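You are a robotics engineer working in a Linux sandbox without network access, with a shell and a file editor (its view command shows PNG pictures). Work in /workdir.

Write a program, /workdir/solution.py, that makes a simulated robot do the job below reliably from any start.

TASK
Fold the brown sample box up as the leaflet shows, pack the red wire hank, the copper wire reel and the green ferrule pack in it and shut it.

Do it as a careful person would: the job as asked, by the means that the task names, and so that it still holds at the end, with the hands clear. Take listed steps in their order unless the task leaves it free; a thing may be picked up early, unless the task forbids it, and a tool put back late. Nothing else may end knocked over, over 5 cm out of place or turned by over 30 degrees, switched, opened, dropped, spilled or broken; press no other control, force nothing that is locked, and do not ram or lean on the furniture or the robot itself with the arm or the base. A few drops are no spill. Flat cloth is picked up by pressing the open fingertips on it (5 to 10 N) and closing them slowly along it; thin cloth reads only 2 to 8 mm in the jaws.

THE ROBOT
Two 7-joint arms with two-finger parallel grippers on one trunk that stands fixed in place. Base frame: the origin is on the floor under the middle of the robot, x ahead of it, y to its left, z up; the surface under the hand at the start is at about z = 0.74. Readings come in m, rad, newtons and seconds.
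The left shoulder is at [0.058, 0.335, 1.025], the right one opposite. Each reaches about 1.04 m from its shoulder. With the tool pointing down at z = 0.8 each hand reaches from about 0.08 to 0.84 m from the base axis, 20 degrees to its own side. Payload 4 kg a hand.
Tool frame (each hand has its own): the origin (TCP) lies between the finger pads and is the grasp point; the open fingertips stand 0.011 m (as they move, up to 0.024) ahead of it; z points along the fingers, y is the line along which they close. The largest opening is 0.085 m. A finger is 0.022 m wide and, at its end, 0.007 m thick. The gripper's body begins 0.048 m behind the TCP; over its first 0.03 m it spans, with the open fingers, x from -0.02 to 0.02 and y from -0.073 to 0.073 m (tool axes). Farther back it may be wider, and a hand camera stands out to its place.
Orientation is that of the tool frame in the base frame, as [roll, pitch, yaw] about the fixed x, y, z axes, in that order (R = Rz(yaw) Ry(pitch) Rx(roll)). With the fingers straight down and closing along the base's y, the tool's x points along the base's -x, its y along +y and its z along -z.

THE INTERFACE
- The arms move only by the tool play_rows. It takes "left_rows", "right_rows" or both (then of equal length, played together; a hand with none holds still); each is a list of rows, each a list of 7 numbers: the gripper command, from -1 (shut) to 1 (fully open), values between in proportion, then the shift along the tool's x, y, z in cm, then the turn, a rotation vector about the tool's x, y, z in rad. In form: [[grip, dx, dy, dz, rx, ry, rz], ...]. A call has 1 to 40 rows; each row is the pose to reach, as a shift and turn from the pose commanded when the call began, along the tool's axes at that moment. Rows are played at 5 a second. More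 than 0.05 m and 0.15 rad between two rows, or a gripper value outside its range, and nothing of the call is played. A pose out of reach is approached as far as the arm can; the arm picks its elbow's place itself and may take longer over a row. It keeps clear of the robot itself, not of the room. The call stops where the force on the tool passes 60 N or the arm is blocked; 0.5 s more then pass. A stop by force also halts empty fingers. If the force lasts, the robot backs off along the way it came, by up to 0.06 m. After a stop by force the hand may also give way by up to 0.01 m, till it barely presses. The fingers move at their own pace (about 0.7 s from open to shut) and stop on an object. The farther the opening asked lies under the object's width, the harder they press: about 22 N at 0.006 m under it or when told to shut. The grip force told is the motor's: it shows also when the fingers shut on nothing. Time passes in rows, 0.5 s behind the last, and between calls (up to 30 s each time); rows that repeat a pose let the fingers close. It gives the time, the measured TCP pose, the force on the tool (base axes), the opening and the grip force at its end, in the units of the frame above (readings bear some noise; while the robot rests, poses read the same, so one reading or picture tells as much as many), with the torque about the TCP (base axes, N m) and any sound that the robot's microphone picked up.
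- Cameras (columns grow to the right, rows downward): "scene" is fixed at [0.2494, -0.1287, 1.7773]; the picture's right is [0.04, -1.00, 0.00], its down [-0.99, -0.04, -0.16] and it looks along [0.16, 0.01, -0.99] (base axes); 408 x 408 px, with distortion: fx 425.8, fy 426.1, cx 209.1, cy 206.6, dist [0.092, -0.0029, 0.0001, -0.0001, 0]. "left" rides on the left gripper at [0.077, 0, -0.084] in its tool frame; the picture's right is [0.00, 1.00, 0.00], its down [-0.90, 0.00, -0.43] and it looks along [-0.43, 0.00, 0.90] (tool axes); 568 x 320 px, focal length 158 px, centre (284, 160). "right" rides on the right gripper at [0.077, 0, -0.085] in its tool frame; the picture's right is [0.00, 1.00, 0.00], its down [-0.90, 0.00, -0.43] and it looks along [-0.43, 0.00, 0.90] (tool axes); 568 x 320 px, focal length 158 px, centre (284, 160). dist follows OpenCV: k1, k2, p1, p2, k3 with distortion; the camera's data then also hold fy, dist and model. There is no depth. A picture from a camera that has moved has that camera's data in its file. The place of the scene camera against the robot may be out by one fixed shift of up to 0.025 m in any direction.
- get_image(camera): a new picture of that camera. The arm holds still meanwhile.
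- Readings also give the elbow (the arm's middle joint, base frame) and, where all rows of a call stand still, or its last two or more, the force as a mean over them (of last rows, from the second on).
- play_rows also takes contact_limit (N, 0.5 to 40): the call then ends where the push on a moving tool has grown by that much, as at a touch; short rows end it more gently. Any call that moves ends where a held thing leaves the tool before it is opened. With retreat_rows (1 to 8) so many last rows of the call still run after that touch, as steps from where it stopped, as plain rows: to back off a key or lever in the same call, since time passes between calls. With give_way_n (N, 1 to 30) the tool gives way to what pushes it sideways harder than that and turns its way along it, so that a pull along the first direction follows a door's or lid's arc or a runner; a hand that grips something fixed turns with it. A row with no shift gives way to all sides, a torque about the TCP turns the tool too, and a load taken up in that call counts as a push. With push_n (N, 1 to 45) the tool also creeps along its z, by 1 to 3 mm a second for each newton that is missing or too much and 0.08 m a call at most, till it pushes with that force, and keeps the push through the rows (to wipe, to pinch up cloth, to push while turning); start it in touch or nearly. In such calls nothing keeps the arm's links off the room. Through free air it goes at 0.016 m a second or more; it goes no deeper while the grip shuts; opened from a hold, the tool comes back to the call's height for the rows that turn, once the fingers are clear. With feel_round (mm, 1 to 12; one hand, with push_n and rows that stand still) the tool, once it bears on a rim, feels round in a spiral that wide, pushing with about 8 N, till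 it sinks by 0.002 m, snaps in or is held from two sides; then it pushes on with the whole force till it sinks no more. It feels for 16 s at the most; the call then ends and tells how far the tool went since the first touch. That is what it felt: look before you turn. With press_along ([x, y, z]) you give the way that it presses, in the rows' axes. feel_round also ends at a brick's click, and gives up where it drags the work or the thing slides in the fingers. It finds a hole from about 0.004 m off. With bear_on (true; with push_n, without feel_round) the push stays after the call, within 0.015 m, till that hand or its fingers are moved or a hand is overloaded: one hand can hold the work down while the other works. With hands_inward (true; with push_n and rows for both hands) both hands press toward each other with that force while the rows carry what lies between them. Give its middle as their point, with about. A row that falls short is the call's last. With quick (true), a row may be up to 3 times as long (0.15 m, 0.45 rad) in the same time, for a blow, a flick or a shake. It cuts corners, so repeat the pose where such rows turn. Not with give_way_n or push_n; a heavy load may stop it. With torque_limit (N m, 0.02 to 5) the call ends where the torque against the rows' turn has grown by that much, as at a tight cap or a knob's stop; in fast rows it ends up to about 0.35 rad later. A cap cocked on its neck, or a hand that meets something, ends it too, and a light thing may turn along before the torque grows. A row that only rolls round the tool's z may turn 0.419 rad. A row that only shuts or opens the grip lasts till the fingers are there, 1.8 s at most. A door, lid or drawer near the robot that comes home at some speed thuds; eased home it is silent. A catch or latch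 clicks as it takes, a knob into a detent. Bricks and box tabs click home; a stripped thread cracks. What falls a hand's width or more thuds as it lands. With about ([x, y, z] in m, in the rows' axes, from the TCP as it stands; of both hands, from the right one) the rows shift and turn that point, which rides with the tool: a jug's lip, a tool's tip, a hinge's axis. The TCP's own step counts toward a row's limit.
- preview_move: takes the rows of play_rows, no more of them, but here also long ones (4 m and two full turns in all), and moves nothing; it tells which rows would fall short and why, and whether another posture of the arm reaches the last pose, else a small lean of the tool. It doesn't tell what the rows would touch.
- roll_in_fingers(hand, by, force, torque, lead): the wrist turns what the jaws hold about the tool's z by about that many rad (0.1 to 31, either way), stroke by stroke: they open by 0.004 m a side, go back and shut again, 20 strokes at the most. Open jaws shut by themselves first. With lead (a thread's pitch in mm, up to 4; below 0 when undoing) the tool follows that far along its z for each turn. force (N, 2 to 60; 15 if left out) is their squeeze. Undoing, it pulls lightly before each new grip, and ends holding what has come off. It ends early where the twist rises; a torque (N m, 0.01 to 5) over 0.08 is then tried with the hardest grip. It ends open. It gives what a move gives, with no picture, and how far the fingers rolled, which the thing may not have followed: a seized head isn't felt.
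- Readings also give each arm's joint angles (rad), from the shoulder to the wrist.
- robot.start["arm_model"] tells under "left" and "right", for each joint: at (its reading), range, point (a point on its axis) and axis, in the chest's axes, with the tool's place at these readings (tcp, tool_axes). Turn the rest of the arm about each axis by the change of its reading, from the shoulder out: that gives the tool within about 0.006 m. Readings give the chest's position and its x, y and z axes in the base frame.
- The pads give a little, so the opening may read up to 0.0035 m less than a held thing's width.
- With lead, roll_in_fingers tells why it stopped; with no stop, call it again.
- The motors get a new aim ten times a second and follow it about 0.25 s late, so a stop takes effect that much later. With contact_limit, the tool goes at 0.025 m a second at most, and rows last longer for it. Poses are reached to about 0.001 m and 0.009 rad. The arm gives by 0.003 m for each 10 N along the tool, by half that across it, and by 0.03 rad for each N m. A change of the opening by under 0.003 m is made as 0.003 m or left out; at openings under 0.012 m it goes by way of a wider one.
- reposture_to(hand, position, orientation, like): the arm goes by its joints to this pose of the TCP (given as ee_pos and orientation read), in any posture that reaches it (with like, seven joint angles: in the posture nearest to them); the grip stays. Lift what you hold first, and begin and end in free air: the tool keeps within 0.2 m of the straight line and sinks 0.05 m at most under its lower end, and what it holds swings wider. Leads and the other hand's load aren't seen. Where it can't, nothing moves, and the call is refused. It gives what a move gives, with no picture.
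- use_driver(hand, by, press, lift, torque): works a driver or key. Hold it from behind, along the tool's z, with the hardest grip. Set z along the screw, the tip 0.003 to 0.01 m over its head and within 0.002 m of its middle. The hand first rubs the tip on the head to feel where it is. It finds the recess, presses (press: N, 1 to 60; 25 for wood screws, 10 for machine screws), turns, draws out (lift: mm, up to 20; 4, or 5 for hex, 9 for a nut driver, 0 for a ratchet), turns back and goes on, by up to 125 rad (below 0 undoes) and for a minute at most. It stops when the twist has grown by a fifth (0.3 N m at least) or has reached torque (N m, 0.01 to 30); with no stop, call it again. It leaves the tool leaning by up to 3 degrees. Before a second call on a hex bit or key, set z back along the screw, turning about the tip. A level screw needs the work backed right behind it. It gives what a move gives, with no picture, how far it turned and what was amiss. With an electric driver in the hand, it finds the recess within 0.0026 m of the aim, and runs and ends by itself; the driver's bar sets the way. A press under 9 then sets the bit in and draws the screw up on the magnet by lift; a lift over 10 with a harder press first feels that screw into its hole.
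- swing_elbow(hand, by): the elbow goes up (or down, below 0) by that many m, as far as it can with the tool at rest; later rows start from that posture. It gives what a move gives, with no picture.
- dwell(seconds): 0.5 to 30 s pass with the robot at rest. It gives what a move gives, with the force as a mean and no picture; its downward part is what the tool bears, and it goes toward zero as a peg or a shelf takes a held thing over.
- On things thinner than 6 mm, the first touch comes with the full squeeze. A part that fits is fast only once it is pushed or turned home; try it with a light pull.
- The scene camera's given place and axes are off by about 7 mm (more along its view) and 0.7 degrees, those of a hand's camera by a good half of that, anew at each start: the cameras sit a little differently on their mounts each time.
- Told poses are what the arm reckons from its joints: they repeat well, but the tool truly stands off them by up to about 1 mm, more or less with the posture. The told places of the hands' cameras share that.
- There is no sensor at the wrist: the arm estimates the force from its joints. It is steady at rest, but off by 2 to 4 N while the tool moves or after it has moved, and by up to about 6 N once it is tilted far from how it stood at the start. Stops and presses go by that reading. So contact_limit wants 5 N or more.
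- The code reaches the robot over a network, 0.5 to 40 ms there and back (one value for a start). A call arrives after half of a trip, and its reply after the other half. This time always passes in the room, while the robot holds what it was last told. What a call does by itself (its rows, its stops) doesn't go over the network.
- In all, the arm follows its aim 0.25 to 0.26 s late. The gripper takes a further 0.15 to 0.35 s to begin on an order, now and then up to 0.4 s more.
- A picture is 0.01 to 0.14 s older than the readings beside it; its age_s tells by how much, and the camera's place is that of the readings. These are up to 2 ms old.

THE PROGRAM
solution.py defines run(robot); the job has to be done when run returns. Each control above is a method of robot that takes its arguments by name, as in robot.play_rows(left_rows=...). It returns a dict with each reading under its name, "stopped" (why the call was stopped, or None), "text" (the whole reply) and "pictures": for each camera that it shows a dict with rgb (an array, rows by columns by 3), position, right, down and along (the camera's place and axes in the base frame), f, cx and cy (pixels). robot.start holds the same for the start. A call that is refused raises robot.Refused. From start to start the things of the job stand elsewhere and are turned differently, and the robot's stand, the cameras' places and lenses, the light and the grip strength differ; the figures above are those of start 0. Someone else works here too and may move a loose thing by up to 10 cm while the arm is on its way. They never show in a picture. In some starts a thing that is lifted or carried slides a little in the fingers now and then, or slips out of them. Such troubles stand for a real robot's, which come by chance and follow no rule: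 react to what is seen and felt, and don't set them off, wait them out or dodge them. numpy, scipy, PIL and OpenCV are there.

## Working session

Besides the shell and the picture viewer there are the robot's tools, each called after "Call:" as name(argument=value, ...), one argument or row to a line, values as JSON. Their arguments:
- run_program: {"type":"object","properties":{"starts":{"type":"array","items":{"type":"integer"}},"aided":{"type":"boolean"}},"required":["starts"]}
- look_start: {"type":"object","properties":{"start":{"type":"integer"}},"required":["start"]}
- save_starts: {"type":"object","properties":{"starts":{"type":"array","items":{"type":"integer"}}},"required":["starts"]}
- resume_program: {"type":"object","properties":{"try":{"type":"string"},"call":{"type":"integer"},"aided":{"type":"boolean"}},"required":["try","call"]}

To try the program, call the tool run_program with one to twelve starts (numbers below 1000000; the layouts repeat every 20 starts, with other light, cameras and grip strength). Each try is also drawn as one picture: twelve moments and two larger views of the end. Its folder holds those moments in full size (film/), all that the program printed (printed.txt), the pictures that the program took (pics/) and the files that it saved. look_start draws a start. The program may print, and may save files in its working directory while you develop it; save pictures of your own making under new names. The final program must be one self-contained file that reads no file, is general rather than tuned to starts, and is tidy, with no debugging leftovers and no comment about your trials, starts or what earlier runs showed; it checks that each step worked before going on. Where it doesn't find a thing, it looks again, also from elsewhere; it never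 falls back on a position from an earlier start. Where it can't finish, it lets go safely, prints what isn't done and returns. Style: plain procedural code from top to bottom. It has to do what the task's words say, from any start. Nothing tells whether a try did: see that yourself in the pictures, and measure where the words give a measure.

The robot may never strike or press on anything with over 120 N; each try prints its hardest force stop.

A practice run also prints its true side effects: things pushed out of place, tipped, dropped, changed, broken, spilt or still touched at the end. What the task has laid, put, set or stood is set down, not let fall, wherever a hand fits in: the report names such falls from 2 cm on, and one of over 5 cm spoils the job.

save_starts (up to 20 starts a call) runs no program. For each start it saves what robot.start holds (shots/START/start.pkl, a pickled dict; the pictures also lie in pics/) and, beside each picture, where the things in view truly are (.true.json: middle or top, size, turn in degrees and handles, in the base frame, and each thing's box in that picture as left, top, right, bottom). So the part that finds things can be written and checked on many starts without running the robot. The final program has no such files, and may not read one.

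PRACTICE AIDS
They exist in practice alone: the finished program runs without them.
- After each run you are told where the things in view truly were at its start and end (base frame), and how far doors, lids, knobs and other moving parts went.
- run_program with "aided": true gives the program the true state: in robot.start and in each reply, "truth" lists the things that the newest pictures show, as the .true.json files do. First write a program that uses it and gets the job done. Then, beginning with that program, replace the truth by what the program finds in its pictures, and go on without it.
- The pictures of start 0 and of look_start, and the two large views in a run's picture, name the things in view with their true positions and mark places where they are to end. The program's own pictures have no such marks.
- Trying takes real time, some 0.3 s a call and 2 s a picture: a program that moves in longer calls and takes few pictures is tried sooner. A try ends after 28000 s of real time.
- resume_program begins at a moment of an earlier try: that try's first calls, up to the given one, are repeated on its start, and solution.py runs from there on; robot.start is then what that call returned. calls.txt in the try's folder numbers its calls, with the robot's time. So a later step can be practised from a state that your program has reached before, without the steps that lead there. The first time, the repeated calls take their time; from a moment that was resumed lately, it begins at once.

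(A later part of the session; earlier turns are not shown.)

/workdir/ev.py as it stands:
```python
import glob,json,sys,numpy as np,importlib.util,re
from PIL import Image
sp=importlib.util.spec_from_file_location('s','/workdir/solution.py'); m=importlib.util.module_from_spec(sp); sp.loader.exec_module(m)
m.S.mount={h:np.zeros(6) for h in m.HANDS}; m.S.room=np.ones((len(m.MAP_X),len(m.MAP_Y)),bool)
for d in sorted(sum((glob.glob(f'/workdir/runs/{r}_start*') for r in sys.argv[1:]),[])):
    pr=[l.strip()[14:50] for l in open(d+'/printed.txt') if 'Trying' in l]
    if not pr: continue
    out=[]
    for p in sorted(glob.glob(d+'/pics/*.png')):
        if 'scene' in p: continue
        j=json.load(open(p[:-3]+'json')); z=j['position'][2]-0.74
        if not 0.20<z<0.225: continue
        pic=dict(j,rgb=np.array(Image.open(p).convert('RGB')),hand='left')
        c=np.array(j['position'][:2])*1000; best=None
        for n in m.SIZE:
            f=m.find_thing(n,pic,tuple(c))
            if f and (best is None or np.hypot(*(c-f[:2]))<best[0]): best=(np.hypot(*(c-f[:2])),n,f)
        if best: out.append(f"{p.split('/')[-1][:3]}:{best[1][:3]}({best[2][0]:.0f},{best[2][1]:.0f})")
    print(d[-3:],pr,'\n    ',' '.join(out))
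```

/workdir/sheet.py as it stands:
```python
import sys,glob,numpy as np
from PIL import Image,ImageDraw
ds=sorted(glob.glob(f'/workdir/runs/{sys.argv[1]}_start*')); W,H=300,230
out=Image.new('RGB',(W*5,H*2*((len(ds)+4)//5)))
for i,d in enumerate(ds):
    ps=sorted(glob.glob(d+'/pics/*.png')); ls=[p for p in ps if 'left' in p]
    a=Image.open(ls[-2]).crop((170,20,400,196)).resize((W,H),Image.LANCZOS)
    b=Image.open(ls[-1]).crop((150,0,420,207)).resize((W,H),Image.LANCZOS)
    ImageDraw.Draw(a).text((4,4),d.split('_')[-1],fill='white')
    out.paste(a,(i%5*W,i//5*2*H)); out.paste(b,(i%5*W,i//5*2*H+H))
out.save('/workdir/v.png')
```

View /workdir/v.png

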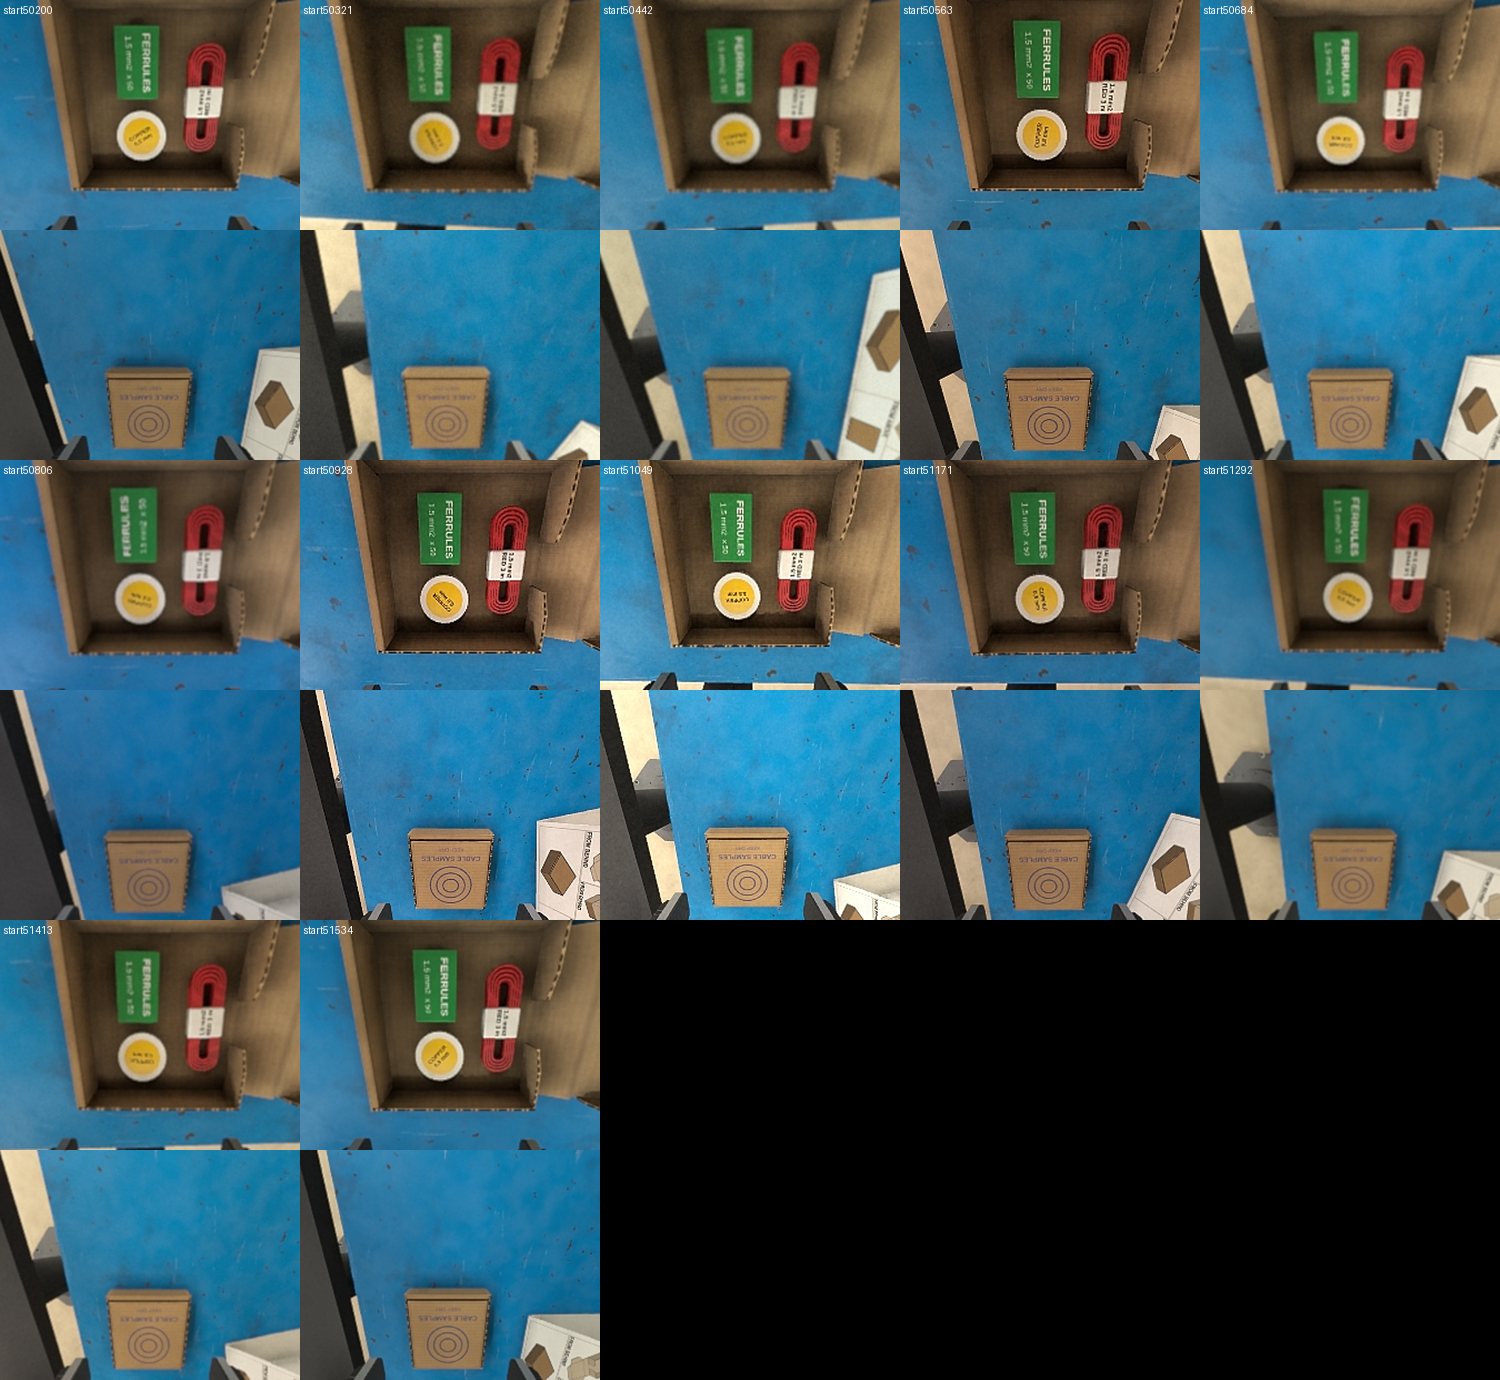

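```bash
cd /workdir && sed -n 1,5p runs/065_start2416/calls.txt | cut -c1-250; echo ...; sed -n 443,482p runs/065_start2416/calls.txt | cut -c1-200; echo; cat src/d_carry.py
```

```text
1 9.1 s reposture_to
2 17.4 s reposture_to
3 18.3 s play_rows
4 18.3 s get_image
5 18.4 s get_image
...
443 928.9 s get_image
444 929.0 s get_image
445 933.1 s play_rows
446 933.1 s get_image
447 936.9 s play_rows
448 938.2 s play_rows
449 941.2 s play_rows
450 942.0 s play_rows
451 942.9 s play_rows
452 943.8 s play_rows
453 944.8 s play_rows
454 945.7 s play_rows
455 952.4 s play_rows
456 953.4 s play_rows
457 954.9 s play_rows
458 956.5 s play_rows
459 957.2 s play_rows
460 958.5 s play_rows
461 960.0 s play_rows
462 962.6 s play_rows
463 964.1 s play_rows
464 966.0 s play_rows
465 966.8 s play_rows
466 967.5 s play_rows
467 968.8 s play_rows
468 970.6 s play_rows
469 971.7 s play_rows
470 972.7 s play_rows
471 973.6 s play_rows
472 974.5 s play_rows
473 975.5 s play_rows
474 981.0 s dwell
475 982.5 s play_rows
476 983.9 s play_rows
477 987.4 s dwell
478 988.4 s play_rows
479 991.3 s play_rows
480 991.3 s get_image
481 991.4 s get_image

# ---------------------------------------------------------------- carrying the things

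def from_shoulder(hand, place):
    return np.hypot(*np.subtract(place[:2], SHOULDER[hand]))


def hand_for(*places):
    """The hand that reaches all these places most easily; the left one where it can."""
    def strain(hand):
        distances = [from_shoulder(hand, place) for place in places]
        return max(270 - min(distances), max(distances) - REACH, 0)

    return min(HANDS, key=strain)


def clear_height():
    """The height at which fingertips, or a thing held between them, pass over the box's walls."""
    return 72 if raised(("side", 1)) else 34


def make_way_for(hand):
    """Send the other hand up and to its own side."""
    other, side = (RIGHT, -1) if hand == LEFT else (LEFT, 1)
    rise(290 if raised("back") else 150)
    move(other, over_table(400, side * 420, 290, 0, OPEN), roughly=True)


def obstacles(name):
    """Points on the edges of the box and of the other things, with their heights over the table."""
    points = [folded(S.box, *RIM[:2]) - TABLE * UP]
    ring = np.array([(cos(angle), sin(angle), 0) for angle in range(0, 360, 6)])
    for other, (x, y, yaw) in S.things.items():
        if other != name:
            outline = ring if other == REEL else ring / np.abs(ring).max(axis=1, keepdims=True)
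            points.append((outline * SIZE[other] / 2) @ about(UP, -yaw) + (x, y, SIZE[other][2]))
    points = np.vstack(points)
    return points[points[:, 2] > 10]


def finger_room(points, x, y, yaw, opening):
    """How far upright fingers, with their tips at height zero, stay from these points."""
    along, across, height = ((points - (x, y, 0)) @ about(UP, yaw)).T
    room = np.maximum(np.abs(along) - np.interp(height, (20, 56), (11, 18)),
                      np.abs(across) - opening / 2 - np.minimum(6 + 0.5 * height, 29))
    return room[height > 0].min(initial=99)


def best_grasp(name, hand, place, points):
    """The room round the fingers, up to 6 mm, and the yaw and opening that give it."""
    x, y, yaw = place
    yaws = sorted(range(-75, 91, 15), key=abs) if name == REEL else [yaw]
    grasps = itertools.product((SIZE[name][1] + 20, SIZE[name][1] + 11), wrap(np.array(yaws), MIDDLE_YAW[hand], 180))
    return max(((min(finger_room(points, x, y, yaw, opening), 6), yaw, opening) for opening, yaw in grasps),
               key=lambda grasp: grasp[0])


def gap(points, place):
    return np.hypot(*(points[:, :2] - place).T).min(initial=999)


def place_beside(name, points):
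    """The freer one of the two places to which a thing on edge can be tipped."""
    x, y, yaw = S.things[name]
    return max((np.array([x - by * sin(yaw), y + by * cos(yaw)]) for by in (35, -35)), key=lambda end: gap(points, end))


def place_with_room(name, hand, points):
    """The nearest place in reach, in a straight way from a thing, where the fingers fit round it best."""
    *start, yaw = S.things[name]
    most_room, best = 0, place_beside(name, points)
    for distance, angle in itertools.product(range(10, 151, 10), range(0, 360, 15)):
        way = np.linspace(start, np.add(start, (distance * cos(angle), distance * sin(angle))), 8)
        passable = min(gap(points, place) for place in way) > min(gap(points, start) - 1, 32)
        in_reach = from_shoulder(hand, way[-1]) < REACH - 20
        if passable and in_reach and distance_from(*way[-1])[~S.room].min() > RADIUS[name]:
            room = best_grasp(name, hand, (*way[-1], yaw), points)[0]
            if room > most_room:
                most_room, best = room, way[-1]
    return best


def place_aside(name, taken):
    """The nearest place for a thing that is well clear of a part of the map and of the other things."""
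    spare = np.minimum(distance_to(taken) - 45, distance_to(~S.room) - 25)
    for other, place in S.things.items():
        if other != name:
            spare = np.minimum(spare, distance_from(*place[:2]) - RADIUS[other] - 30)
    reach = distance_from(*SHOULDER[LEFT])
    spare = np.minimum(spare - RADIUS[name], np.minimum(reach - 300, REACH - 15 - reach))
    merit = 50 * np.minimum(spare, 0) - distance_from(*S.things[name][:2])
    i, j = np.unravel_index(np.argmax(merit), merit.shape)
    return MAP_X[i], MAP_Y[j]


def floor_under(name):
    return CARD if np.abs(to_box((*S.things[name][:2], 0))[:2]).max() < 82 else 0


def close_look(name, hand):
    """Note a thing's place from a picture taken straight above it. Tell whether it seems to lie flat and free."""
    for _ in range(4):
        x, y, yaw = S.things[name]
        yaw = 0 if name == REEL else wrap(yaw, MIDDLE_YAW[hand], 180)
        pose = over_table(x - CAMERA_OUT * cos(yaw), y - CAMERA_OUT * sin(yaw), 115, yaw, OPEN)
        picture, = pictures_from({hand: pose})
        flat = find_thing(name, picture, (x, y))
        place = flat or find_thing(name, picture, (x, y), upset=True)
        if place is None:
            del S.things[name]
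            seek_thing(name)
            raise Trouble(f"the {name} is not where it was")
        S.things[name] = place
        if np.hypot(place[0] - x, place[1] - y) < 20:
            return bool(flat)
    raise Trouble(f"the place of the {name} stays unclear")


def touch_top(name, hand, off_middle=0):
    """Set the shut fingertips on a thing, slanted if it lies far off, and tell the height of its top."""
    place = np.add(S.things[name][:2], off_middle)
    far = from_shoulder(hand, place)
    axes = tool((SHOULDER[hand] - place) / far, 25 * (far > REACH), (0, SHOULDER[hand][1]))
    high, near, low = [((*place, TABLE + z) - tip_length(0) * axes[:, 2], axes, 0) for z in (115, 95, 10)]
    move(hand, [high, near])
    if not move(hand, low, step=5, touch=7):
        raise Trouble(f"the {name} is not under the fingers")
    return tip(hand)[2]


def drag(name, hand, end):
    """Draw a thing to a place under the shut fingertips. If it lies in the box, the right hand holds that still."""
    *start, yaw = S.things[name]
    way = end - start
    ahead = way / np.linalg.norm(way)
    touch_top(name, hand, 4 * ahead)
    u, v, _ = to_box((*start, 0))
    if hand == LEFT and raised("back") and max(abs(u), abs(v)) < 72:
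        holder = (RIGHT, (-np.copysign(82, u), 45), tool(BACK, 12, BACK))
        move(RIGHT, over_spot(holder))
        press(*holder, 12, height=55)
    position, axes, _ = S.aim[hand]
    move(hand, [(position + (*by, -2), axes, 0) for by in ((0, 0), (0, 0), way + 4 * ahead)], step=6)
    S.things[name] = (*end, yaw)
    lift(hand, 100)


def pick_up(name, hand, yaw, opening, floor):
    """Grip a thing with the fingertips just over a height. It is unsettled till it has been set down in its place."""
    x, y, _ = S.things[name]
    S.unsettled = name
    move(hand, [over_table(x, y, height, yaw, opening) for height in (115, max(clear_height(), floor + 30))])
    if move(hand, over_table(x, y, floor + 4, yaw, opening), step=5, touch=9) and tip(hand)[2] > floor + 9:
        raise Trouble(f"a finger came down on something beside the {name}")
    position, axes, _ = over_table(x, y, floor + 3, yaw, opening - 15)
    move(hand, [(position, axes, 0)] * 4)
    if not 12 < width(hand) < opening - 3:
        raise Trouble(f"the {name} is not in the fingers")


def move_holding(name, hand, path, **options):
    """Move a hand with a thing in it, and keep track of the thing's place in case it falls."""
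    held = width(hand)
    try:
        move(hand, [(*pose[:2], 0) for pose in path], **options)
    finally:
        position, axes, _ = measured(hand)
        S.things[name] = (*position[:2], lean_and_yaw(hand, axes)[1])
    if width(hand) < held - 8:
        raise Trouble(f"the {name} slipped out of the fingers")


def let_go(hand):
    position, axes, held = measured(hand)
    move(hand, [(position, axes, held + 11)] * 4)
    move(hand, [(position - back * axes[:, 2], axes, held + 11) for back in (30, 110)], step=15)


def lay_flat(name, hand, top):
    """Deal with a thing that stands on edge, leans or lies on another.

    It is pinched by its top and let go on the bare table at a slant from which it topples flat. Where
    the fingers do not fit, and every other time, it is tipped over by a fingertip instead.
    """
    (x, y, yaw), (length, breadth, thickness), points = S.things[name], SIZE[name], obstacles(name)
    grasps = [(wrap(yaw + turn, MIDDLE_YAW[hand], 180), span + 12, camera_toward)
              for turn, span, camera_toward in ((0, breadth, FAR), (90, length, BACK), (0, thickness, FAR))]
    grasps = [g for g in grasps if g[1] < OPEN and finger_room(points - (top - 17) * UP, x, y, *g[:2]) >= 0]
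    if not grasps or S.fumbles % 2 == 0:
        drag(name, hand, place_beside(name, points))
        return
    yaw, opening, camera_toward = grasps[0]
    u, v, _ = to_box((*place_aside(name, footprint(S.box)), 0))
    slanted = tool(FRONT, 33, camera_toward)
    pick_up(name, hand, yaw, opening, top - 17)
    move_holding(name, hand, [over_table(x, y, 115, yaw, 0)], step=12)
    move_holding(name, hand, [at((u, v, height), slanted) for height in (115, 70)], step=20)
    move_holding(name, hand, [at((u, v, 5), slanted)], step=4, touch=7)
    let_go(hand)


def carry(name, x, y, yaw=None):
    """Pick a thing up and set it down at a place; without a yaw it stays turned as it is.

    A thing that is upset, lies too far off or leaves no room for the fingers is only laid flat or drawn free.
    """
    if name not in S.things:
        seek_thing(name)
    hand = hand_for(S.things[name], (x, y))
    make_way_for(hand)
    flat, floor = close_look(name, hand), floor_under(name)
    in_reach = from_shoulder(hand, S.things[name]) < REACH
    S.fumbles += 1
    if in_reach and (name == S.unsettled or not flat):
        top = touch_top(name, hand)
        lift(hand, 100 - top)
        if not flat or top > floor + SIZE[name][2] + 6:
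            lay_flat(name, hand, top)
            return
    points = obstacles(name)
    room, old_yaw, opening = best_grasp(name, hand, S.things[name], points)
    if room < 0 or not in_reach:
        drag(name, hand, place_with_room(name, hand, points))
        return
    pick_up(name, hand, old_yaw, opening, floor)
    yaw = old_yaw if yaw is None else wrap(yaw, MIDDLE_YAW[hand], 180)
    route, held = np.linspace(S.things[name][:2], (x, y), 21), width(hand)
    from_box_edge = ndimage.map_coordinates(distance_to(footprint(S.box)), to_cells(route).T[::-1], order=1)
    heights = 3 + np.where(ndimage.binary_dilation(from_box_edge < RADIUS[name] + 25), clear_height(), 34)
    move_holding(name, hand, [over_table(*route[0], z, old_yaw, held) for z in (floor + 11, heights[0])], step=12)
    move_holding(name, hand, [over_table(*place, z, turned, held) for place, z, turned
                              in zip(route, heights, np.linspace(old_yaw, yaw, len(route)))], step=20)
    move_holding(name, hand, [over_table(x, y, -1, yaw, held)], step=4, touch=7)
    let_go(hand)
    S.unsettled, S.fumbles = None, 0


def needs_settling(name):
    """Whether a thing has fallen or was fumbled, and it is still worth trying to set it down properly."""
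    return name == S.unsettled and S.fumbles < 8


def unsettled_first():
    return sorted(SIZE, key=needs_settling, reverse=True)


# ---------------------------------------------------------------- a place to work

def choose_workplace():
    """A place for the blank, lid to the right, that both hands reach and that has room on either side."""
    def place(x):
        return {"x": x, "y": -65 + 1.5 * max(0, 430 - x), "yaw": 180.0}

    def merit(x):
        strip = S.room[:, (MAP_Y > place(x)["y"] - 320) & (MAP_Y < place(x)["y"] + 160)]
        blocked = MAP_X[~strip.all(axis=1)] - x
        spare = min(np.min(-blocked[blocked <= 0], initial=300) - 150, np.min(blocked[blocked > 0], initial=300) - 165)
        return min(spare, 20) - 0.1 * abs(x - 430)

    S.workplace = place(max(np.arange(360.0, 580, 4), key=merit))


def way_to_workplace():
    """The box's places on its way to the workplace."""
    turn = wrap(S.workplace["yaw"] - S.box["yaw"])
    way = np.array([S.workplace["x"] - S.box["x"], S.workplace["y"] - S.box["y"], turn])
    count = int(max(np.hypot(*way[:2]) / 10, abs(turn) / 3)) + 1
    start = np.array([S.box["x"], S.box["y"], S.box["yaw"]])
    return [dict(zip(("x", "y", "yaw"), start + way * t)) for t in np.linspace(0, 1, count + 1)]


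def off_workplace():
    off = np.hypot(S.workplace["x"] - S.box["x"], S.workplace["y"] - S.box["y"])
    return off > 20 or abs(wrap(S.workplace["yaw"] - S.box["yaw"])) > 6


def clear_way():
    """Set aside a thing that has fallen, or that lies where the box will be slid or folded."""
    way = way_to_workplace()
    before_front = [dict(place, y=place["y"] + 25) for place in (way[0], way[-1])]
    taken = sum(footprint(place) for place in way + before_front)
    for name in unsettled_first():
        if name not in S.things:
            continue
        if needs_settling(name) or distance_from(*S.things[name][:2])[taken > 0].min() < RADIUS[name] + 25:
            carry(name, *place_aside(name, taken))
            return True
    return False


def slide_box():
    """Slide the box toward the workplace under one fingertip of each hand."""
    turn = wrap(S.workplace["yaw"] - S.box["yaw"])
    way = way_to_workplace()
    way = way[:int(len(way) * 45 / max(abs(turn), 45)) + 1]
    line = about(UP, wrap(S.workplace["yaw"] - way[-1]["yaw"]))[:2, 1]
    spots = {LEFT: -(45 if raised("front") else 110) * line, RIGHT: 102 * line}
    axes = {LEFT: tool(-line, 10, -line), RIGHT: tool(line, 10, line)}

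    def poses(heights):
        return {hand: at((*spots[hand], height), axes[hand]) for hand, height in zip(HANDS, heights)}

    move_both(poses((clear_height() + 20,) * 2))
    approach(poses((12, 12)))
    unloaded, depths = np.array([force(hand)[2] for hand in HANDS]), np.ones(2)
    for _ in range(3):
        move_both({hand: [pose] * 2 for hand, pose in poses(depths).items()}, step=6)
        depths -= 0.4 * (12 - ([force(hand)[2] for hand in HANDS] - unloaded))
    paths = {hand: [] for hand in HANDS}
    for place in way[1:]:
        S.box.update(place)
        for hand, pose in poses(depths).items():
            paths[hand].append(pose)
    move_both(paths)
    move_both(poses((10, 10)), step=6)


def prepare():
    """Do one thing that is needed before folding can go on. Tell whether there was any."""
    if raised("back"):
        return False
    if clear_way():
        return True
    if off_workplace():
        slide_box()
        return True
    return False
```

Call:
run_program(
  starts=[60015,60137,60258,700375,812497,934618],
)

```text
start 60015: the program ran to its end; ended at 903 s after 442 calls; force stops 0; side effects: none; picture: runs/067_start60015/film.png
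truly, at the start (base frame, m): brown sample box middle [0.534, -0.135, 0.741], turned -176.0 degrees; red wire hank middle [0.573, 0.141, 0.749], turned 60.0 degrees; brown sample box inside top [0.534, -0.137, 0.743], turned -176.0 degrees; copper wire reel middle [0.464, 0.143, 0.75], turned -70.0 degrees; green ferrule pack middle [0.355, 0.048, 0.75], turned -111.0 degrees; brown sample box back wall middle [0.542, -0.248, 0.741], turned to -0.0 degrees (shut 90.0, open 0.0); brown sample box right side middle [0.426, -0.142, 0.741], turned to -0.0 degrees (shut 90.0, open 0.0); brown sample box right back ear middle [0.434, -0.255, 0.741], turned to 0.0 degrees (shut 90.0, open 0.0); brown sample box left side middle [0.642, -0.128, 0.741], turned to -0.0 degrees (shut 90.0, open 0.0); brown sample box left back ear middle [0.649, -0.241, 0.741], turned to 0.0 degrees (shut 90.0, open 0.0); brown sample box front wall middle [0.527, -0.022, 0.741], turned to -0.0 degrees (shut 90.0, open 0.0); brown sample box lid middle [0.549, -0.356, 0.741], turned to 0.0 degrees (shut 90.0, open 0.0); brown sample box right front ear middle [0.419, -0.03, 0.741], turned to -0.0 degrees (shut 90.0, open 0.0); brown sample box wall top middle [0.525, 0.008, 0.741], turned to -0.0 degrees (shut 90.0, open 0.0); brown sample box right lid wing middle [0.451, -0.366, 0.741], turned to 0.0 degrees (shut 90.0, open 0.0); brown sample box left front ear middle [0.635, -0.016, 0.741], turned to -0.0 degrees (shut 90.0, open 0.0)
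truly, at the end (base frame, m): brown sample box middle [0.44, -0.064, 0.741], turned -179.0 degrees; brown sample box wall top middle [0.438, 0.02, 0.795], turned to 89.3 degrees (shut 90.0, open 0.0); brown sample box lid middle [0.44, -0.071, 0.794], turned to 92.4 degrees (shut 90.0, open 0.0); brown sample box lid flap middle [0.438, 0.011, 0.772], turned to 87.3 degrees (shut 90.0, open 0.0); brown sample box front wall middle [0.438, 0.023, 0.768], turned to 89.5 degrees (shut 90.0, open 0.0); brown sample box inner wall middle [0.438, 0.016, 0.768], turned to 89.9 degrees (shut 90.0, open 0.0); brown sample box right lid wing middle [0.365, -0.069, 0.774], turned to 93.6 degrees (shut 90.0, open 0.0); brown sample box back wall middle [0.442, -0.151, 0.768], turned to 87.6 degrees (shut 90.0, open 0.0); brown sample box left side middle [0.522, -0.062, 0.768], turned to 89.8 degrees (shut 90.0, open 0.0); brown sample box right side middle [0.359, -0.066, 0.768], turned to 90.1 degrees (shut 90.0, open 0.0)
truly, parts that move: brown sample box back wall turns from 90 (shut) to 0 (open) degrees: -0 at the start, -0.1 to 90.5 on the way, 87.6 at the end; brown sample box right side turns from 90 (shut) to 0 (open) degrees: -0 at the start, -0 to 157.7 on the way, 90.1 at the end; brown sample box right back ear turns from 90 (shut) to 0 (open) degrees: 0 at the start, -68 to 156.3 on the way, 89.5 at the end; brown sample box left side turns from 90 (shut) to 0 (open) degrees: -0 at the start, -0 to 157.8 on the way, 89.8 at the end; brown sample box left back ear turns from 90 (shut) to 0 (open) degrees: 0 at the start, -68 to 155.5 on the way, 89.5 at the end; brown sample box front wall turns from 90 (shut) to 0 (open) degrees: -0 at the start, -0.2 to 90.8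 on the way, 89.5 at the end; brown sample box lid turns from 90 (shut) to 0 (open) degrees: 0 at the start, -0.6 to 92.5 on the way, 92.4 at the end; brown sample box right front ear turns from 90 (shut) to 0 (open) degrees: -0 at the start, -68.1 to 155.7 on the way, 89.6 at the end
The box is folded, packed and shut.

start 60137: the program ran to its end; ended at 838 s after 401 calls; force stops 0; side effects: none; picture: runs/067_start60137/film.png
truly, at the start (base frame, m): brown sample box middle [0.464, -0.113, 0.741], turned -165.0 degrees; red wire hank middle [0.452, 0.247, 0.749], turned 119.0 degrees; brown sample box inside top [0.464, -0.115, 0.743], turned -165.0 degrees; copper wire reel middle [0.623, 0.251, 0.75], turned 8.0 degrees; green ferrule pack middle [0.53, 0.116, 0.75], turned 109.0 degrees; brown sample box right side middle [0.359, -0.142, 0.741], turned to -0.0 degrees (shut 90.0, open 0.0); brown sample box back wall middle [0.493, -0.222, 0.741], turned to -0.0 degrees (shut 90.0, open 0.0); brown sample box right back ear middle [0.389, -0.25, 0.741], turned to 0.0 degrees (shut 90.0, open 0.0); brown sample box front wall middle [0.434, -0.004, 0.741], turned to -0.0 degrees (shut 90.0, open 0.0); brown sample box left side middle [0.568, -0.084, 0.741], turned to -0.0 degrees (shut 90.0, open 0.0); brown sample box right front ear middle [0.33, -0.033, 0.741], turned to -0.0 degrees (shut 90.0, open 0.0); brown sample box wall top middle [0.426, 0.025, 0.741], turned to -0.0 degrees (shut 90.0, open 0.0); brown sample box left back ear middle [0.597, -0.193, 0.741], turned to 0.0 degrees (shut 90.0, open 0.0); brown sample box left front ear middle [0.538, 0.024, 0.741], turned to -0.0 degrees (shut 90.0, open 0.0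); brown sample box inner wall middle [0.418, 0.053, 0.741], turned to -0.0 degrees (shut 90.0, open 0.0); brown sample box lid middle [0.522, -0.326, 0.741], turned to 0.0 degrees (shut 90.0, open 0.0)
truly, at the end (base frame, m): brown sample box wall top middle [0.46, 0.016, 0.795], turned to 89.2 degrees (shut 90.0, open 0.0); brown sample box lid middle [0.469, -0.074, 0.794], turned to 92.4 degrees (shut 90.0, open 0.0); brown sample box lid flap middle [0.461, 0.008, 0.772], turned to 87.3 degrees (shut 90.0, open 0.0); brown sample box front wall middle [0.459, 0.02, 0.768], turned to 89.5 degrees (shut 90.0, open 0.0); brown sample box inner wall middle [0.46, 0.012, 0.768], turned to 90.0 degrees (shut 90.0, open 0.0); brown sample box left lid wing middle [0.544, -0.063, 0.774], turned to 93.9 degrees (shut 90.0, open 0.0); brown sample box back wall middle [0.478, -0.154, 0.768], turned to 87.6 degrees (shut 90.0, open 0.0); brown sample box left side middle [0.55, -0.058, 0.768], turned to 89.7 degrees (shut 90.0, open 0.0); brown sample box right side middle [0.387, -0.075, 0.768], turned to 90.0 degrees (shut 90.0, open 0.0); leaflet middle [0.795, -0.251, 0.873], turned -108.0 degrees
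truly, parts that move: brown sample box right side turns from 90 (shut) to 0 (open) degrees: -0 at the start, -0 to 156.1 on the way, 90 at the end; brown sample box back wall turns from 90 (shut) to 0 (open) degrees: -0 at the start, -0.1 to 90.5 on the way, 87.6 at the end; brown sample box right back ear turns from 90 (shut) to 0 (open) degrees: 0 at the start, -62.7 to 156 on the way, 89.5 at the end; brown sample box front wall turns from 90 (shut) to 0 (open) degrees: -0 at the start, -0.1 to 91 on the way, 89.5 at the end; brown sample box left side turns from 90 (shut) to 0 (open) degrees: -0 at the start, -0 to 152.5 on the way, 89.7 at the end; brown sample box right front ear turns from 90 (shut) to 0 (open) degrees: -0 at the start, -62.7 to 157.1 on the way, 89.6 at the end; brown sample box wall top turns from 90 (shut) to 0 (open) degrees: -0 at the start, -0 to 97.1 on the way, 89.2 at the end; brown sample box left back ear turns from 90 (shut) to 0 (open) degrees: 0 at the start, -49.7 to 154.6 on the way, 89.5 at the end
The box is folded, packed and shut.

start 60258: the program ran to its end; ended at 926 s after 458 calls; force stops 0; side effects: none; picture: runs/067_start60258/film.png
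truly, at the start (base frame, m): brown sample box middle [0.48, -0.25, 0.741], turned -155.0 degrees; red wire hank middle [0.476, 0.14, 0.749], turned 152.0 degrees; brown sample box inside top [0.48, -0.252, 0.743], turned -155.0 degrees; copper wire reel middle [0.639, 0.137, 0.75], turned -161.0 degrees; green ferrule pack middle [0.403, 0.019, 0.75], turned 44.0 degrees; brown sample box right side middle [0.382, -0.296, 0.741], turned to -0.0 degrees (shut 90.0, open 0.0); brown sample box right back ear middle [0.429, -0.398, 0.741], turned to 0.0 degrees (shut 90.0, open 0.0); brown sample box back wall middle [0.527, -0.353, 0.741], turned to -0.0 degrees (shut 90.0, open 0.0); brown sample box left front ear middle [0.531, -0.103, 0.741], turned to -0.0 degrees (shut 90.0, open 0.0); brown sample box inner wall middle [0.407, -0.093, 0.741], turned to -0.0 degrees (shut 90.0, open 0.0); brown sample box right front ear middle [0.334, -0.193, 0.741], turned to -0.0 degrees (shut 90.0, open 0.0); brown sample box right lid wing middle [0.485, -0.495, 0.741], turned to 0.0 degrees (shut 90.0, open 0.0); brown sample box front wall middle [0.432, -0.147, 0.741], turned to -0.0 degrees (shut 90.0, open 0.0); brown sample box lid middle [0.573, -0.451, 0.741], turned to 0.0 degrees (shut 90.0, open 0.0); brown sample box left side middle [0.578, -0.205, 0.741], turned to -0.0 degrees (shut 90.0, open 0.0); brown sample box left back ear middle [0.625, -0.307, 0.741], turned to 0.0 degrees (shut 90.0, open 0.0)
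truly, at the end (base frame, m): brown sample box wall top middle [0.479, 0.023, 0.795], turned to 89.6 degrees (shut 90.0, open 0.0); brown sample box lid middle [0.487, -0.067, 0.794], turned to 92.3 degrees (shut 90.0, open 0.0); brown sample box lid flap middle [0.48, 0.015, 0.772], turned to 87.4 degrees (shut 90.0, open 0.0); brown sample box front wall middle [0.479, 0.027, 0.768], turned to 89.5 degrees (shut 90.0, open 0.0); brown sample box inner wall middle [0.48, 0.02, 0.768], turned to 89.7 degrees (shut 90.0, open 0.0); brown sample box right lid wing middle [0.412, -0.07, 0.774], turned to 93.9 degrees (shut 90.0, open 0.0); brown sample box back wall middle [0.495, -0.147, 0.768], turned to 87.7 degrees (shut 90.0, open 0.0); brown sample box left side middle [0.568, -0.052, 0.768], turned to 89.8 degrees (shut 90.0, open 0.0); brown sample box right side middle [0.406, -0.067, 0.768], turned to 89.8 degrees (shut 90.0, open 0.0); leaflet middle [0.853, -0.333, 0.873], turned -88.0 degrees
truly, parts that move: brown sample box right side turns from 90 (shut) to 0 (open) degrees: -0 at the start, -0 to 155.9 on the way, 89.8 at the end; brown sample box right back ear turns from 90 (shut) to 0 (open) degrees: 0 at the start, -62 to 156.9 on the way, 90.5 at the end; brown sample box back wall turns from 90 (shut) to 0 (open) degrees: -0 at the start, -0.1 to 90.5 on the way, 87.7 at the end; brown sample box left front ear turns from 90 (shut) to 0 (open) degrees: -0 at the start, -57.5 to 159.7 on the way, 89.6 at the end; brown sample box inner wall turns from 90 (shut) to 0 (open) degrees: -0 at the start, -0 to 108.9 on the way, 89.7 at the end; brown sample box right front ear turns from 90 (shut) to 0 (open) degrees: -0 at the start, -62 to 157.1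 on the way, 89.6 at the end; brown sample box right lid wing turns from 90 (shut) to 0 (open) degrees: 0 at the start, 0 to 158.3 on the way, 93.9 at the end; brown sample box front wall turns from 90 (shut) to 0 (open) degrees: -0 at the start, -0.2 to 91.1 on the way, 89.5 at the end
Trying again: a finger came down on something beside the copper wire reel
The box is folded, packed and shut.

start 700375: the program ran to its end; ended at 918 s after 442 calls; force stops 0; side effects: none; picture: runs/067_start700375/film.png
truly, at the start (base frame, m): brown sample box middle [0.534, -0.135, 0.741], turned -176.0 degrees; red wire hank middle [0.573, 0.141, 0.749], turned 60.0 degrees; brown sample box inside top [0.534, -0.137, 0.743], turned -176.0 degrees; copper wire reel middle [0.464, 0.143, 0.75], turned -70.0 degrees; green ferrule pack middle [0.355, 0.048, 0.75], turned -111.0 degrees; brown sample box right side middle [0.426, -0.142, 0.741], turned to -0.0 degrees (shut 90.0, open 0.0); brown sample box inner wall middle [0.523, 0.037, 0.741], turned to -0.0 degrees (shut 90.0, open 0.0); brown sample box right back ear middle [0.434, -0.255, 0.741], turned to 0.0 degrees (shut 90.0, open 0.0); brown sample box wall top middle [0.525, 0.008, 0.741], turned to -0.0 degrees (shut 90.0, open 0.0); brown sample box back wall middle [0.542, -0.248, 0.741], turned to -0.0 degrees (shut 90.0, open 0.0); brown sample box right front ear middle [0.419, -0.03, 0.741], turned to -0.0 degrees (shut 90.0, open 0.0); brown sample box front wall middle [0.527, -0.022, 0.741], turned to -0.0 degrees (shut 90.0, open 0.0); brown sample box right lid wing middle [0.451, -0.366, 0.741], turned to 0.0 degrees (shut 90.0, open 0.0); brown sample box left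 front ear middle [0.635, -0.016, 0.741], turned to -0.0 degrees (shut 90.0, open 0.0); brown sample box lid middle [0.549, -0.356, 0.741], turned to 0.0 degrees (shut 90.0, open 0.0); brown sample box left side middle [0.642, -0.128, 0.741], turned to -0.0 degrees (shut 90.0, open 0.0)
truly, at the end (base frame, m): brown sample box wall top middle [0.441, 0.023, 0.795], turned to 89.4 degrees (shut 90.0, open 0.0); brown sample box lid middle [0.444, -0.068, 0.794], turned to 92.4 degrees (shut 90.0, open 0.0); brown sample box lid flap middle [0.441, 0.015, 0.772], turned to 87.3 degrees (shut 90.0, open 0.0); brown sample box front wall middle [0.44, 0.026, 0.768], turned to 89.5 degrees (shut 90.0, open 0.0); brown sample box inner wall middle [0.441, 0.019, 0.768], turned to 89.8 degrees (shut 90.0, open 0.0); brown sample box back wall middle [0.447, -0.148, 0.768], turned to 87.6 degrees (shut 90.0, open 0.0); brown sample box right lid wing middle [0.368, -0.067, 0.774], turned to 94.5 degrees (shut 90.0, open 0.0); brown sample box right side middle [0.362, -0.063, 0.768], turned to 90.3 degrees (shut 90.0, open 0.0); brown sample box left side middle [0.525, -0.058, 0.768], turned to 89.9 degrees (shut 90.0, open 0.0); leaflet middle [0.831, -0.151, 0.873], turned -89.0 degrees
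truly, parts that move: brown sample box right side turns from 90 (shut) to 0 (open) degrees: -0 at the start, -0 to 154.1 on the way, 90.3 at the end; brown sample box inner wall turns from 90 (shut) to 0 (open) degrees: -0 at the start, -0 to 109 on the way, 89.8 at the end; brown sample box right back ear turns from 90 (shut) to 0 (open) degrees: 0 at the start, -56.2 to 157.2 on the way, 89.5 at the end; brown sample box wall top turns from 90 (shut) to 0 (open) degrees: -0 at the start, -0 to 97.2 on the way, 89.4 at the end; brown sample box back wall turns from 90 (shut) to 0 (open) degrees: -0 at the start, -0.1 to 90.5 on the way, 87.6 at the end; brown sample box right front ear turns from 90 (shut) to 0 (open) degrees: -0 at the start, -56.2 to 159.1 on the way, 89.6 at the end; brown sample box front wall turns from 90 (shut) to 0 (open) degrees: -0 at the start, -0.1 to 90.9 on the way, 89.5 at the end; brown sample box right lid wing turns from 90 (shut) to 0 (open) degrees: 0 at the start, 0 to 159.5 on the way, 94.5 at the end
The box is folded, packed and shut.

start 812497: the program ran to its end; ended at 853 s after 422 calls; force stops 0; side effects: none; picture: runs/067_start812497/film.png
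truly, at the start (base frame, m): brown sample box middle [0.464, -0.113, 0.741], turned -165.0 degrees; red wire hank middle [0.452, 0.247, 0.749], turned 119.0 degrees; brown sample box inside top [0.464, -0.115, 0.743], turned -165.0 degrees; copper wire reel middle [0.623, 0.251, 0.75], turned 8.0 degrees; green ferrule pack middle [0.53, 0.116, 0.75], turned 109.0 degrees; brown sample box back wall middle [0.493, -0.222, 0.741], turned to -0.0 degrees (shut 90.0, open 0.0); brown sample box left back ear middle [0.597, -0.193, 0.741], turned to 0.0 degrees (shut 90.0, open 0.0); brown sample box left side middle [0.568, -0.084, 0.741], turned to -0.0 degrees (shut 90.0, open 0.0); brown sample box right back ear middle [0.389, -0.25, 0.741], turned to 0.0 degrees (shut 90.0, open 0.0); brown sample box lid middle [0.522, -0.326, 0.741], turned to 0.0 degrees (shut 90.0, open 0.0); brown sample box left lid wing middle [0.617, -0.304, 0.741], turned to 0.0 degrees (shut 90.0, open 0.0); brown sample box right side middle [0.359, -0.142, 0.741], turned to -0.0 degrees (shut 90.0, open 0.0); brown sample box right lid wing middle [0.429, -0.356, 0.741], turned to 0.0 degrees (shut 90.0, open 0.0); brown sample box front wall middle [0.434, -0.004, 0.741], turned to -0.0 degrees (shut 90.0, open 0.0); leaflet middle [0.795, -0.251, 0.873], turned -108.0 degrees; brown sample box left front ear middle [0.538, 0.024, 0.741], turned to -0.0 degrees (shut 90.0, open 0.0)
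truly, at the end (base frame, m): brown sample box wall top middle [0.47, 0.025, 0.795], turned to 89.4 degrees (shut 90.0, open 0.0); brown sample box lid middle [0.475, -0.065, 0.794], turned to 92.4 degrees (shut 90.0, open 0.0); brown sample box lid flap middle [0.47, 0.017, 0.772], turned to 87.3 degrees (shut 90.0, open 0.0); brown sample box front wall middle [0.469, 0.028, 0.768], turned to 89.5 degrees (shut 90.0, open 0.0); brown sample box inner wall middle [0.47, 0.021, 0.768], turned to 89.8 degrees (shut 90.0, open 0.0); brown sample box right lid wing middle [0.399, -0.067, 0.774], turned to 93.5 degrees (shut 90.0, open 0.0); brown sample box back wall middle [0.48, -0.146, 0.768], turned to 87.6 degrees (shut 90.0, open 0.0); brown sample box right side middle [0.393, -0.063, 0.768], turned to 89.8 degrees (shut 90.0, open 0.0); brown sample box left side middle [0.556, -0.053, 0.768], turned to 89.7 degrees (shut 90.0, open 0.0); leaflet middle [0.795, -0.251, 0.873], turned -108.0 degrees
truly, parts that move: brown sample box back wall turns from 90 (shut) to 0 (open) degrees: -0 at the start, -0.1 to 90.5 on the way, 87.6 at the end; brown sample box left back ear turns from 90 (shut) to 0 (open) degrees: 0 at the start, -47.1 to 157.2 on the way, 89.7 at the end; brown sample box left side turns from 90 (shut) to 0 (open) degrees: -0 at the start, -0 to 151.8 on the way, 89.7 at the end; brown sample box right back ear turns from 90 (shut) to 0 (open) degrees: 0 at the start, -63 to 157.2 on the way, 89.7 at the end; brown sample box lid turns from 90 (shut) to 0 (open) degrees: 0 at the start, -1.2 to 92.4 on the way, 92.4 at the end; brown sample box left lid wing turns from 90 (shut) to 0 (open) degrees: 0 at the start, 0 to 158.2 on the way,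 93.7 at the end; brown sample box right side turns from 90 (shut) to 0 (open) degrees: -0 at the start, -0 to 156.2 on the way, 89.8 at the end; brown sample box right lid wing turns from 90 (shut) to 0 (open) degrees: 0 at the start, 0 to 158.1 on the way, 93.5 at the end
The box is folded, packed and shut.

start 934618: the program ran to its end; ended at 897 s after 438 calls; force stops 0; side effects: none; picture: runs/067_start934618/film.png
truly, at the start (base frame, m): brown sample box middle [0.48, -0.25, 0.741], turned -155.0 degrees; red wire hank middle [0.476, 0.14, 0.749], turned 152.0 degrees; brown sample box inside top [0.48, -0.252, 0.743], turned -155.0 degrees; copper wire reel middle [0.639, 0.137, 0.75], turned -161.0 degrees; green ferrule pack middle [0.403, 0.019, 0.75], turned 44.0 degrees; brown sample box right side middle [0.382, -0.296, 0.741], turned to -0.0 degrees (shut 90.0, open 0.0); brown sample box back wall middle [0.527, -0.353, 0.741], turned to -0.0 degrees (shut 90.0, open 0.0); brown sample box right back ear middle [0.429, -0.398, 0.741], turned to 0.0 degrees (shut 90.0, open 0.0); brown sample box left side middle [0.578, -0.205, 0.741], turned to -0.0 degrees (shut 90.0, open 0.0); brown sample box front wall middle [0.432, -0.147, 0.741], turned to -0.0 degrees (shut 90.0, open 0.0); brown sample box right front ear middle [0.334, -0.193, 0.741], turned to -0.0 degrees (shut 90.0, open 0.0); brown sample box left back ear middle [0.625, -0.307, 0.741], turned to 0.0 degrees (shut 90.0, open 0.0); brown sample box wall top middle [0.42, -0.12, 0.741], turned to -0.0 degrees (shut 90.0, open 0.0); brown sample box left front ear middle [0.531, -0.103, 0.741], turned to -0.0 degrees (shut 90.0, open 0.0); brown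 sample box inner wall middle [0.407, -0.093, 0.741], turned to -0.0 degrees (shut 90.0, open 0.0); brown sample box lid middle [0.573, -0.451, 0.741], turned to 0.0 degrees (shut 90.0, open 0.0)
truly, at the end (base frame, m): brown sample box middle [0.486, -0.065, 0.741], turned -178.0 degrees; brown sample box wall top middle [0.482, 0.018, 0.795], turned to 88.5 degrees (shut 90.0, open 0.0); brown sample box lid middle [0.486, -0.072, 0.794], turned to 92.3 degrees (shut 90.0, open 0.0); brown sample box lid flap middle [0.483, 0.01, 0.773], turned to 87.4 degrees (shut 90.0, open 0.0); brown sample box front wall middle [0.482, 0.022, 0.768], turned to 89.5 degrees (shut 90.0, open 0.0); brown sample box inner wall middle [0.482, 0.015, 0.769], turned to 90.7 degrees (shut 90.0, open 0.0); brown sample box right lid wing middle [0.411, -0.072, 0.774], turned to 95.7 degrees (shut 90.0, open 0.0); brown sample box back wall middle [0.489, -0.153, 0.768], turned to 87.6 degrees (shut 90.0, open 0.0); brown sample box left side middle [0.567, -0.062, 0.768], turned to 89.9 degrees (shut 90.0, open 0.0); brown sample box right side middle [0.404, -0.068, 0.768], turned to 89.9 degrees (shut 90.0, open 0.0); leaflet middle [0.853, -0.333, 0.873], turned -88.0 degrees
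truly, parts that move: brown sample box right side turns from 90 (shut) to 0 (open) degrees: -0 at the start, -0 to 155.2 on the way, 89.9 at the end; brown sample box back wall turns from 90 (shut) to 0 (open) degrees: -0 at the start, -0.1 to 90.5 on the way, 87.6 at the end; brown sample box right back ear turns from 90 (shut) to 0 (open) degrees: 0 at the start, -59.8 to 157 on the way, 89.5 at the end; brown sample box left side turns from 90 (shut) to 0 (open) degrees: -0 at the start, -0 to 154.3 on the way, 89.9 at the end; brown sample box front wall turns from 90 (shut) to 0 (open) degrees: -0 at the start, -0.1 to 91 on the way, 89.5 at the end; brown sample box right front ear turns from 90 (shut) to 0 (open) degrees: -0 at the start, -59.8 to 157.9 on the way, 89.6 at the end; brown sample box left back ear turns from 90 (shut) to 0 (open) degrees: 0 at the start, -56 to 155.7 on the way, 89.5 at the end; brown sample box wall top turns from 90 (shut) to 0 (open) degrees: -0 at the start, -0.3 to 97.1 on the way, 88.5 at the end
The box is folded, packed and shut.
```

```bash
cd /workdir && python3 sheet.py 067 && python3 ev.py 067 && cmp solution.py final_065.py && cmp solution.py runs/067_start934618/solution.py && echo same; grep -nE "open\(|\.save|pickle|truth|TODO|debug|start [0-9]" solution.py; echo; grep -c Trying runs/06[567]_start*/printed.txt | grep -v ":0"; echo; sed -n 385,392p runs/065_start2416/calls.txt; ls runs/065_start2416/pics | tail -30 | tr '\n' ' '
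```

```text
258 ['a finger came down on something besi'] 
     023:red(471,145) 042:cop(633,139) 061:gre(396,14) 402:red(470,270) 420:cop(645,162) 437:cop(666,225) 459:gre(586,231)
same

runs/065_start2416/printed.txt:2
runs/065_start9127/printed.txt:1
runs/066_start50321/printed.txt:1
runs/066_start50442/printed.txt:1
runs/066_start51049/printed.txt:1
runs/066_start51171/printed.txt:2
runs/066_start51292/printed.txt:1
runs/067_start60258/printed.txt:1

385 804.7 s play_rows
386 809.1 s play_rows
387 810.8 s play_rows
388 813.1 s play_rows
389 814.3 s play_rows
390 817.4 s play_rows
391 817.4 s get_image
392 817.5 s get_image
442_left.json 442_left.png 446_left.json 446_left.png 457_left.json 457_left.png 458_right.json 458_right.png 460_left.json 460_left.png 464_left.json 464_left.png 471_left.json 471_left.png 472_right.json 472_right.png 474_left.json 474_left.png 479_left.json 479_left.png 493_left.json 493_left.png 494_right.json 494_right.png 497_left.json 497_left.png 532_left.json 532_left.png 533_right.json 533_right.png 
```

View /workdir/v.png

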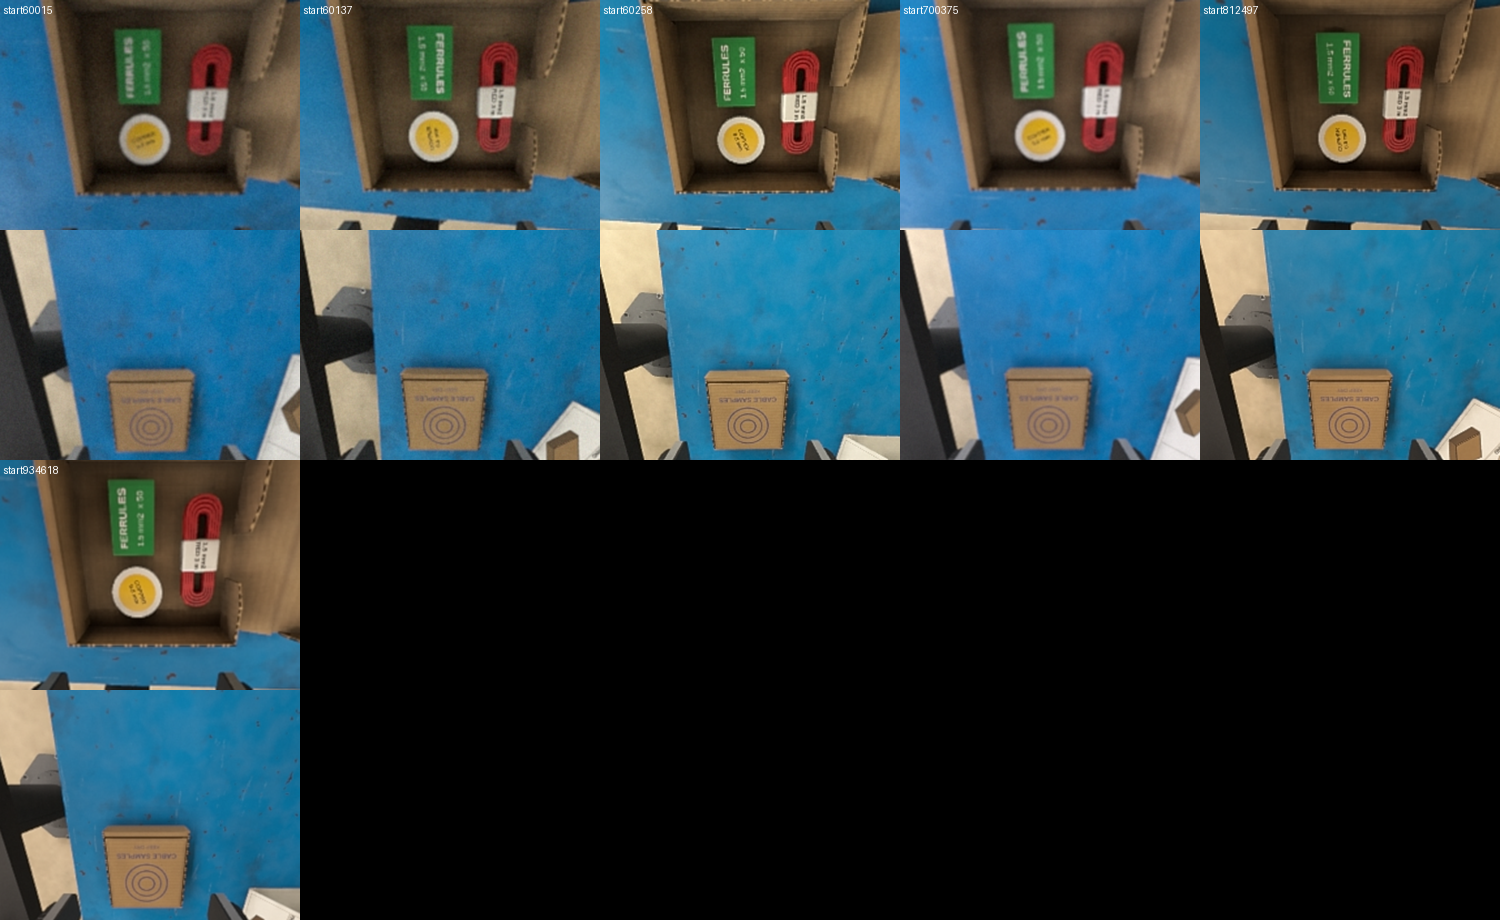

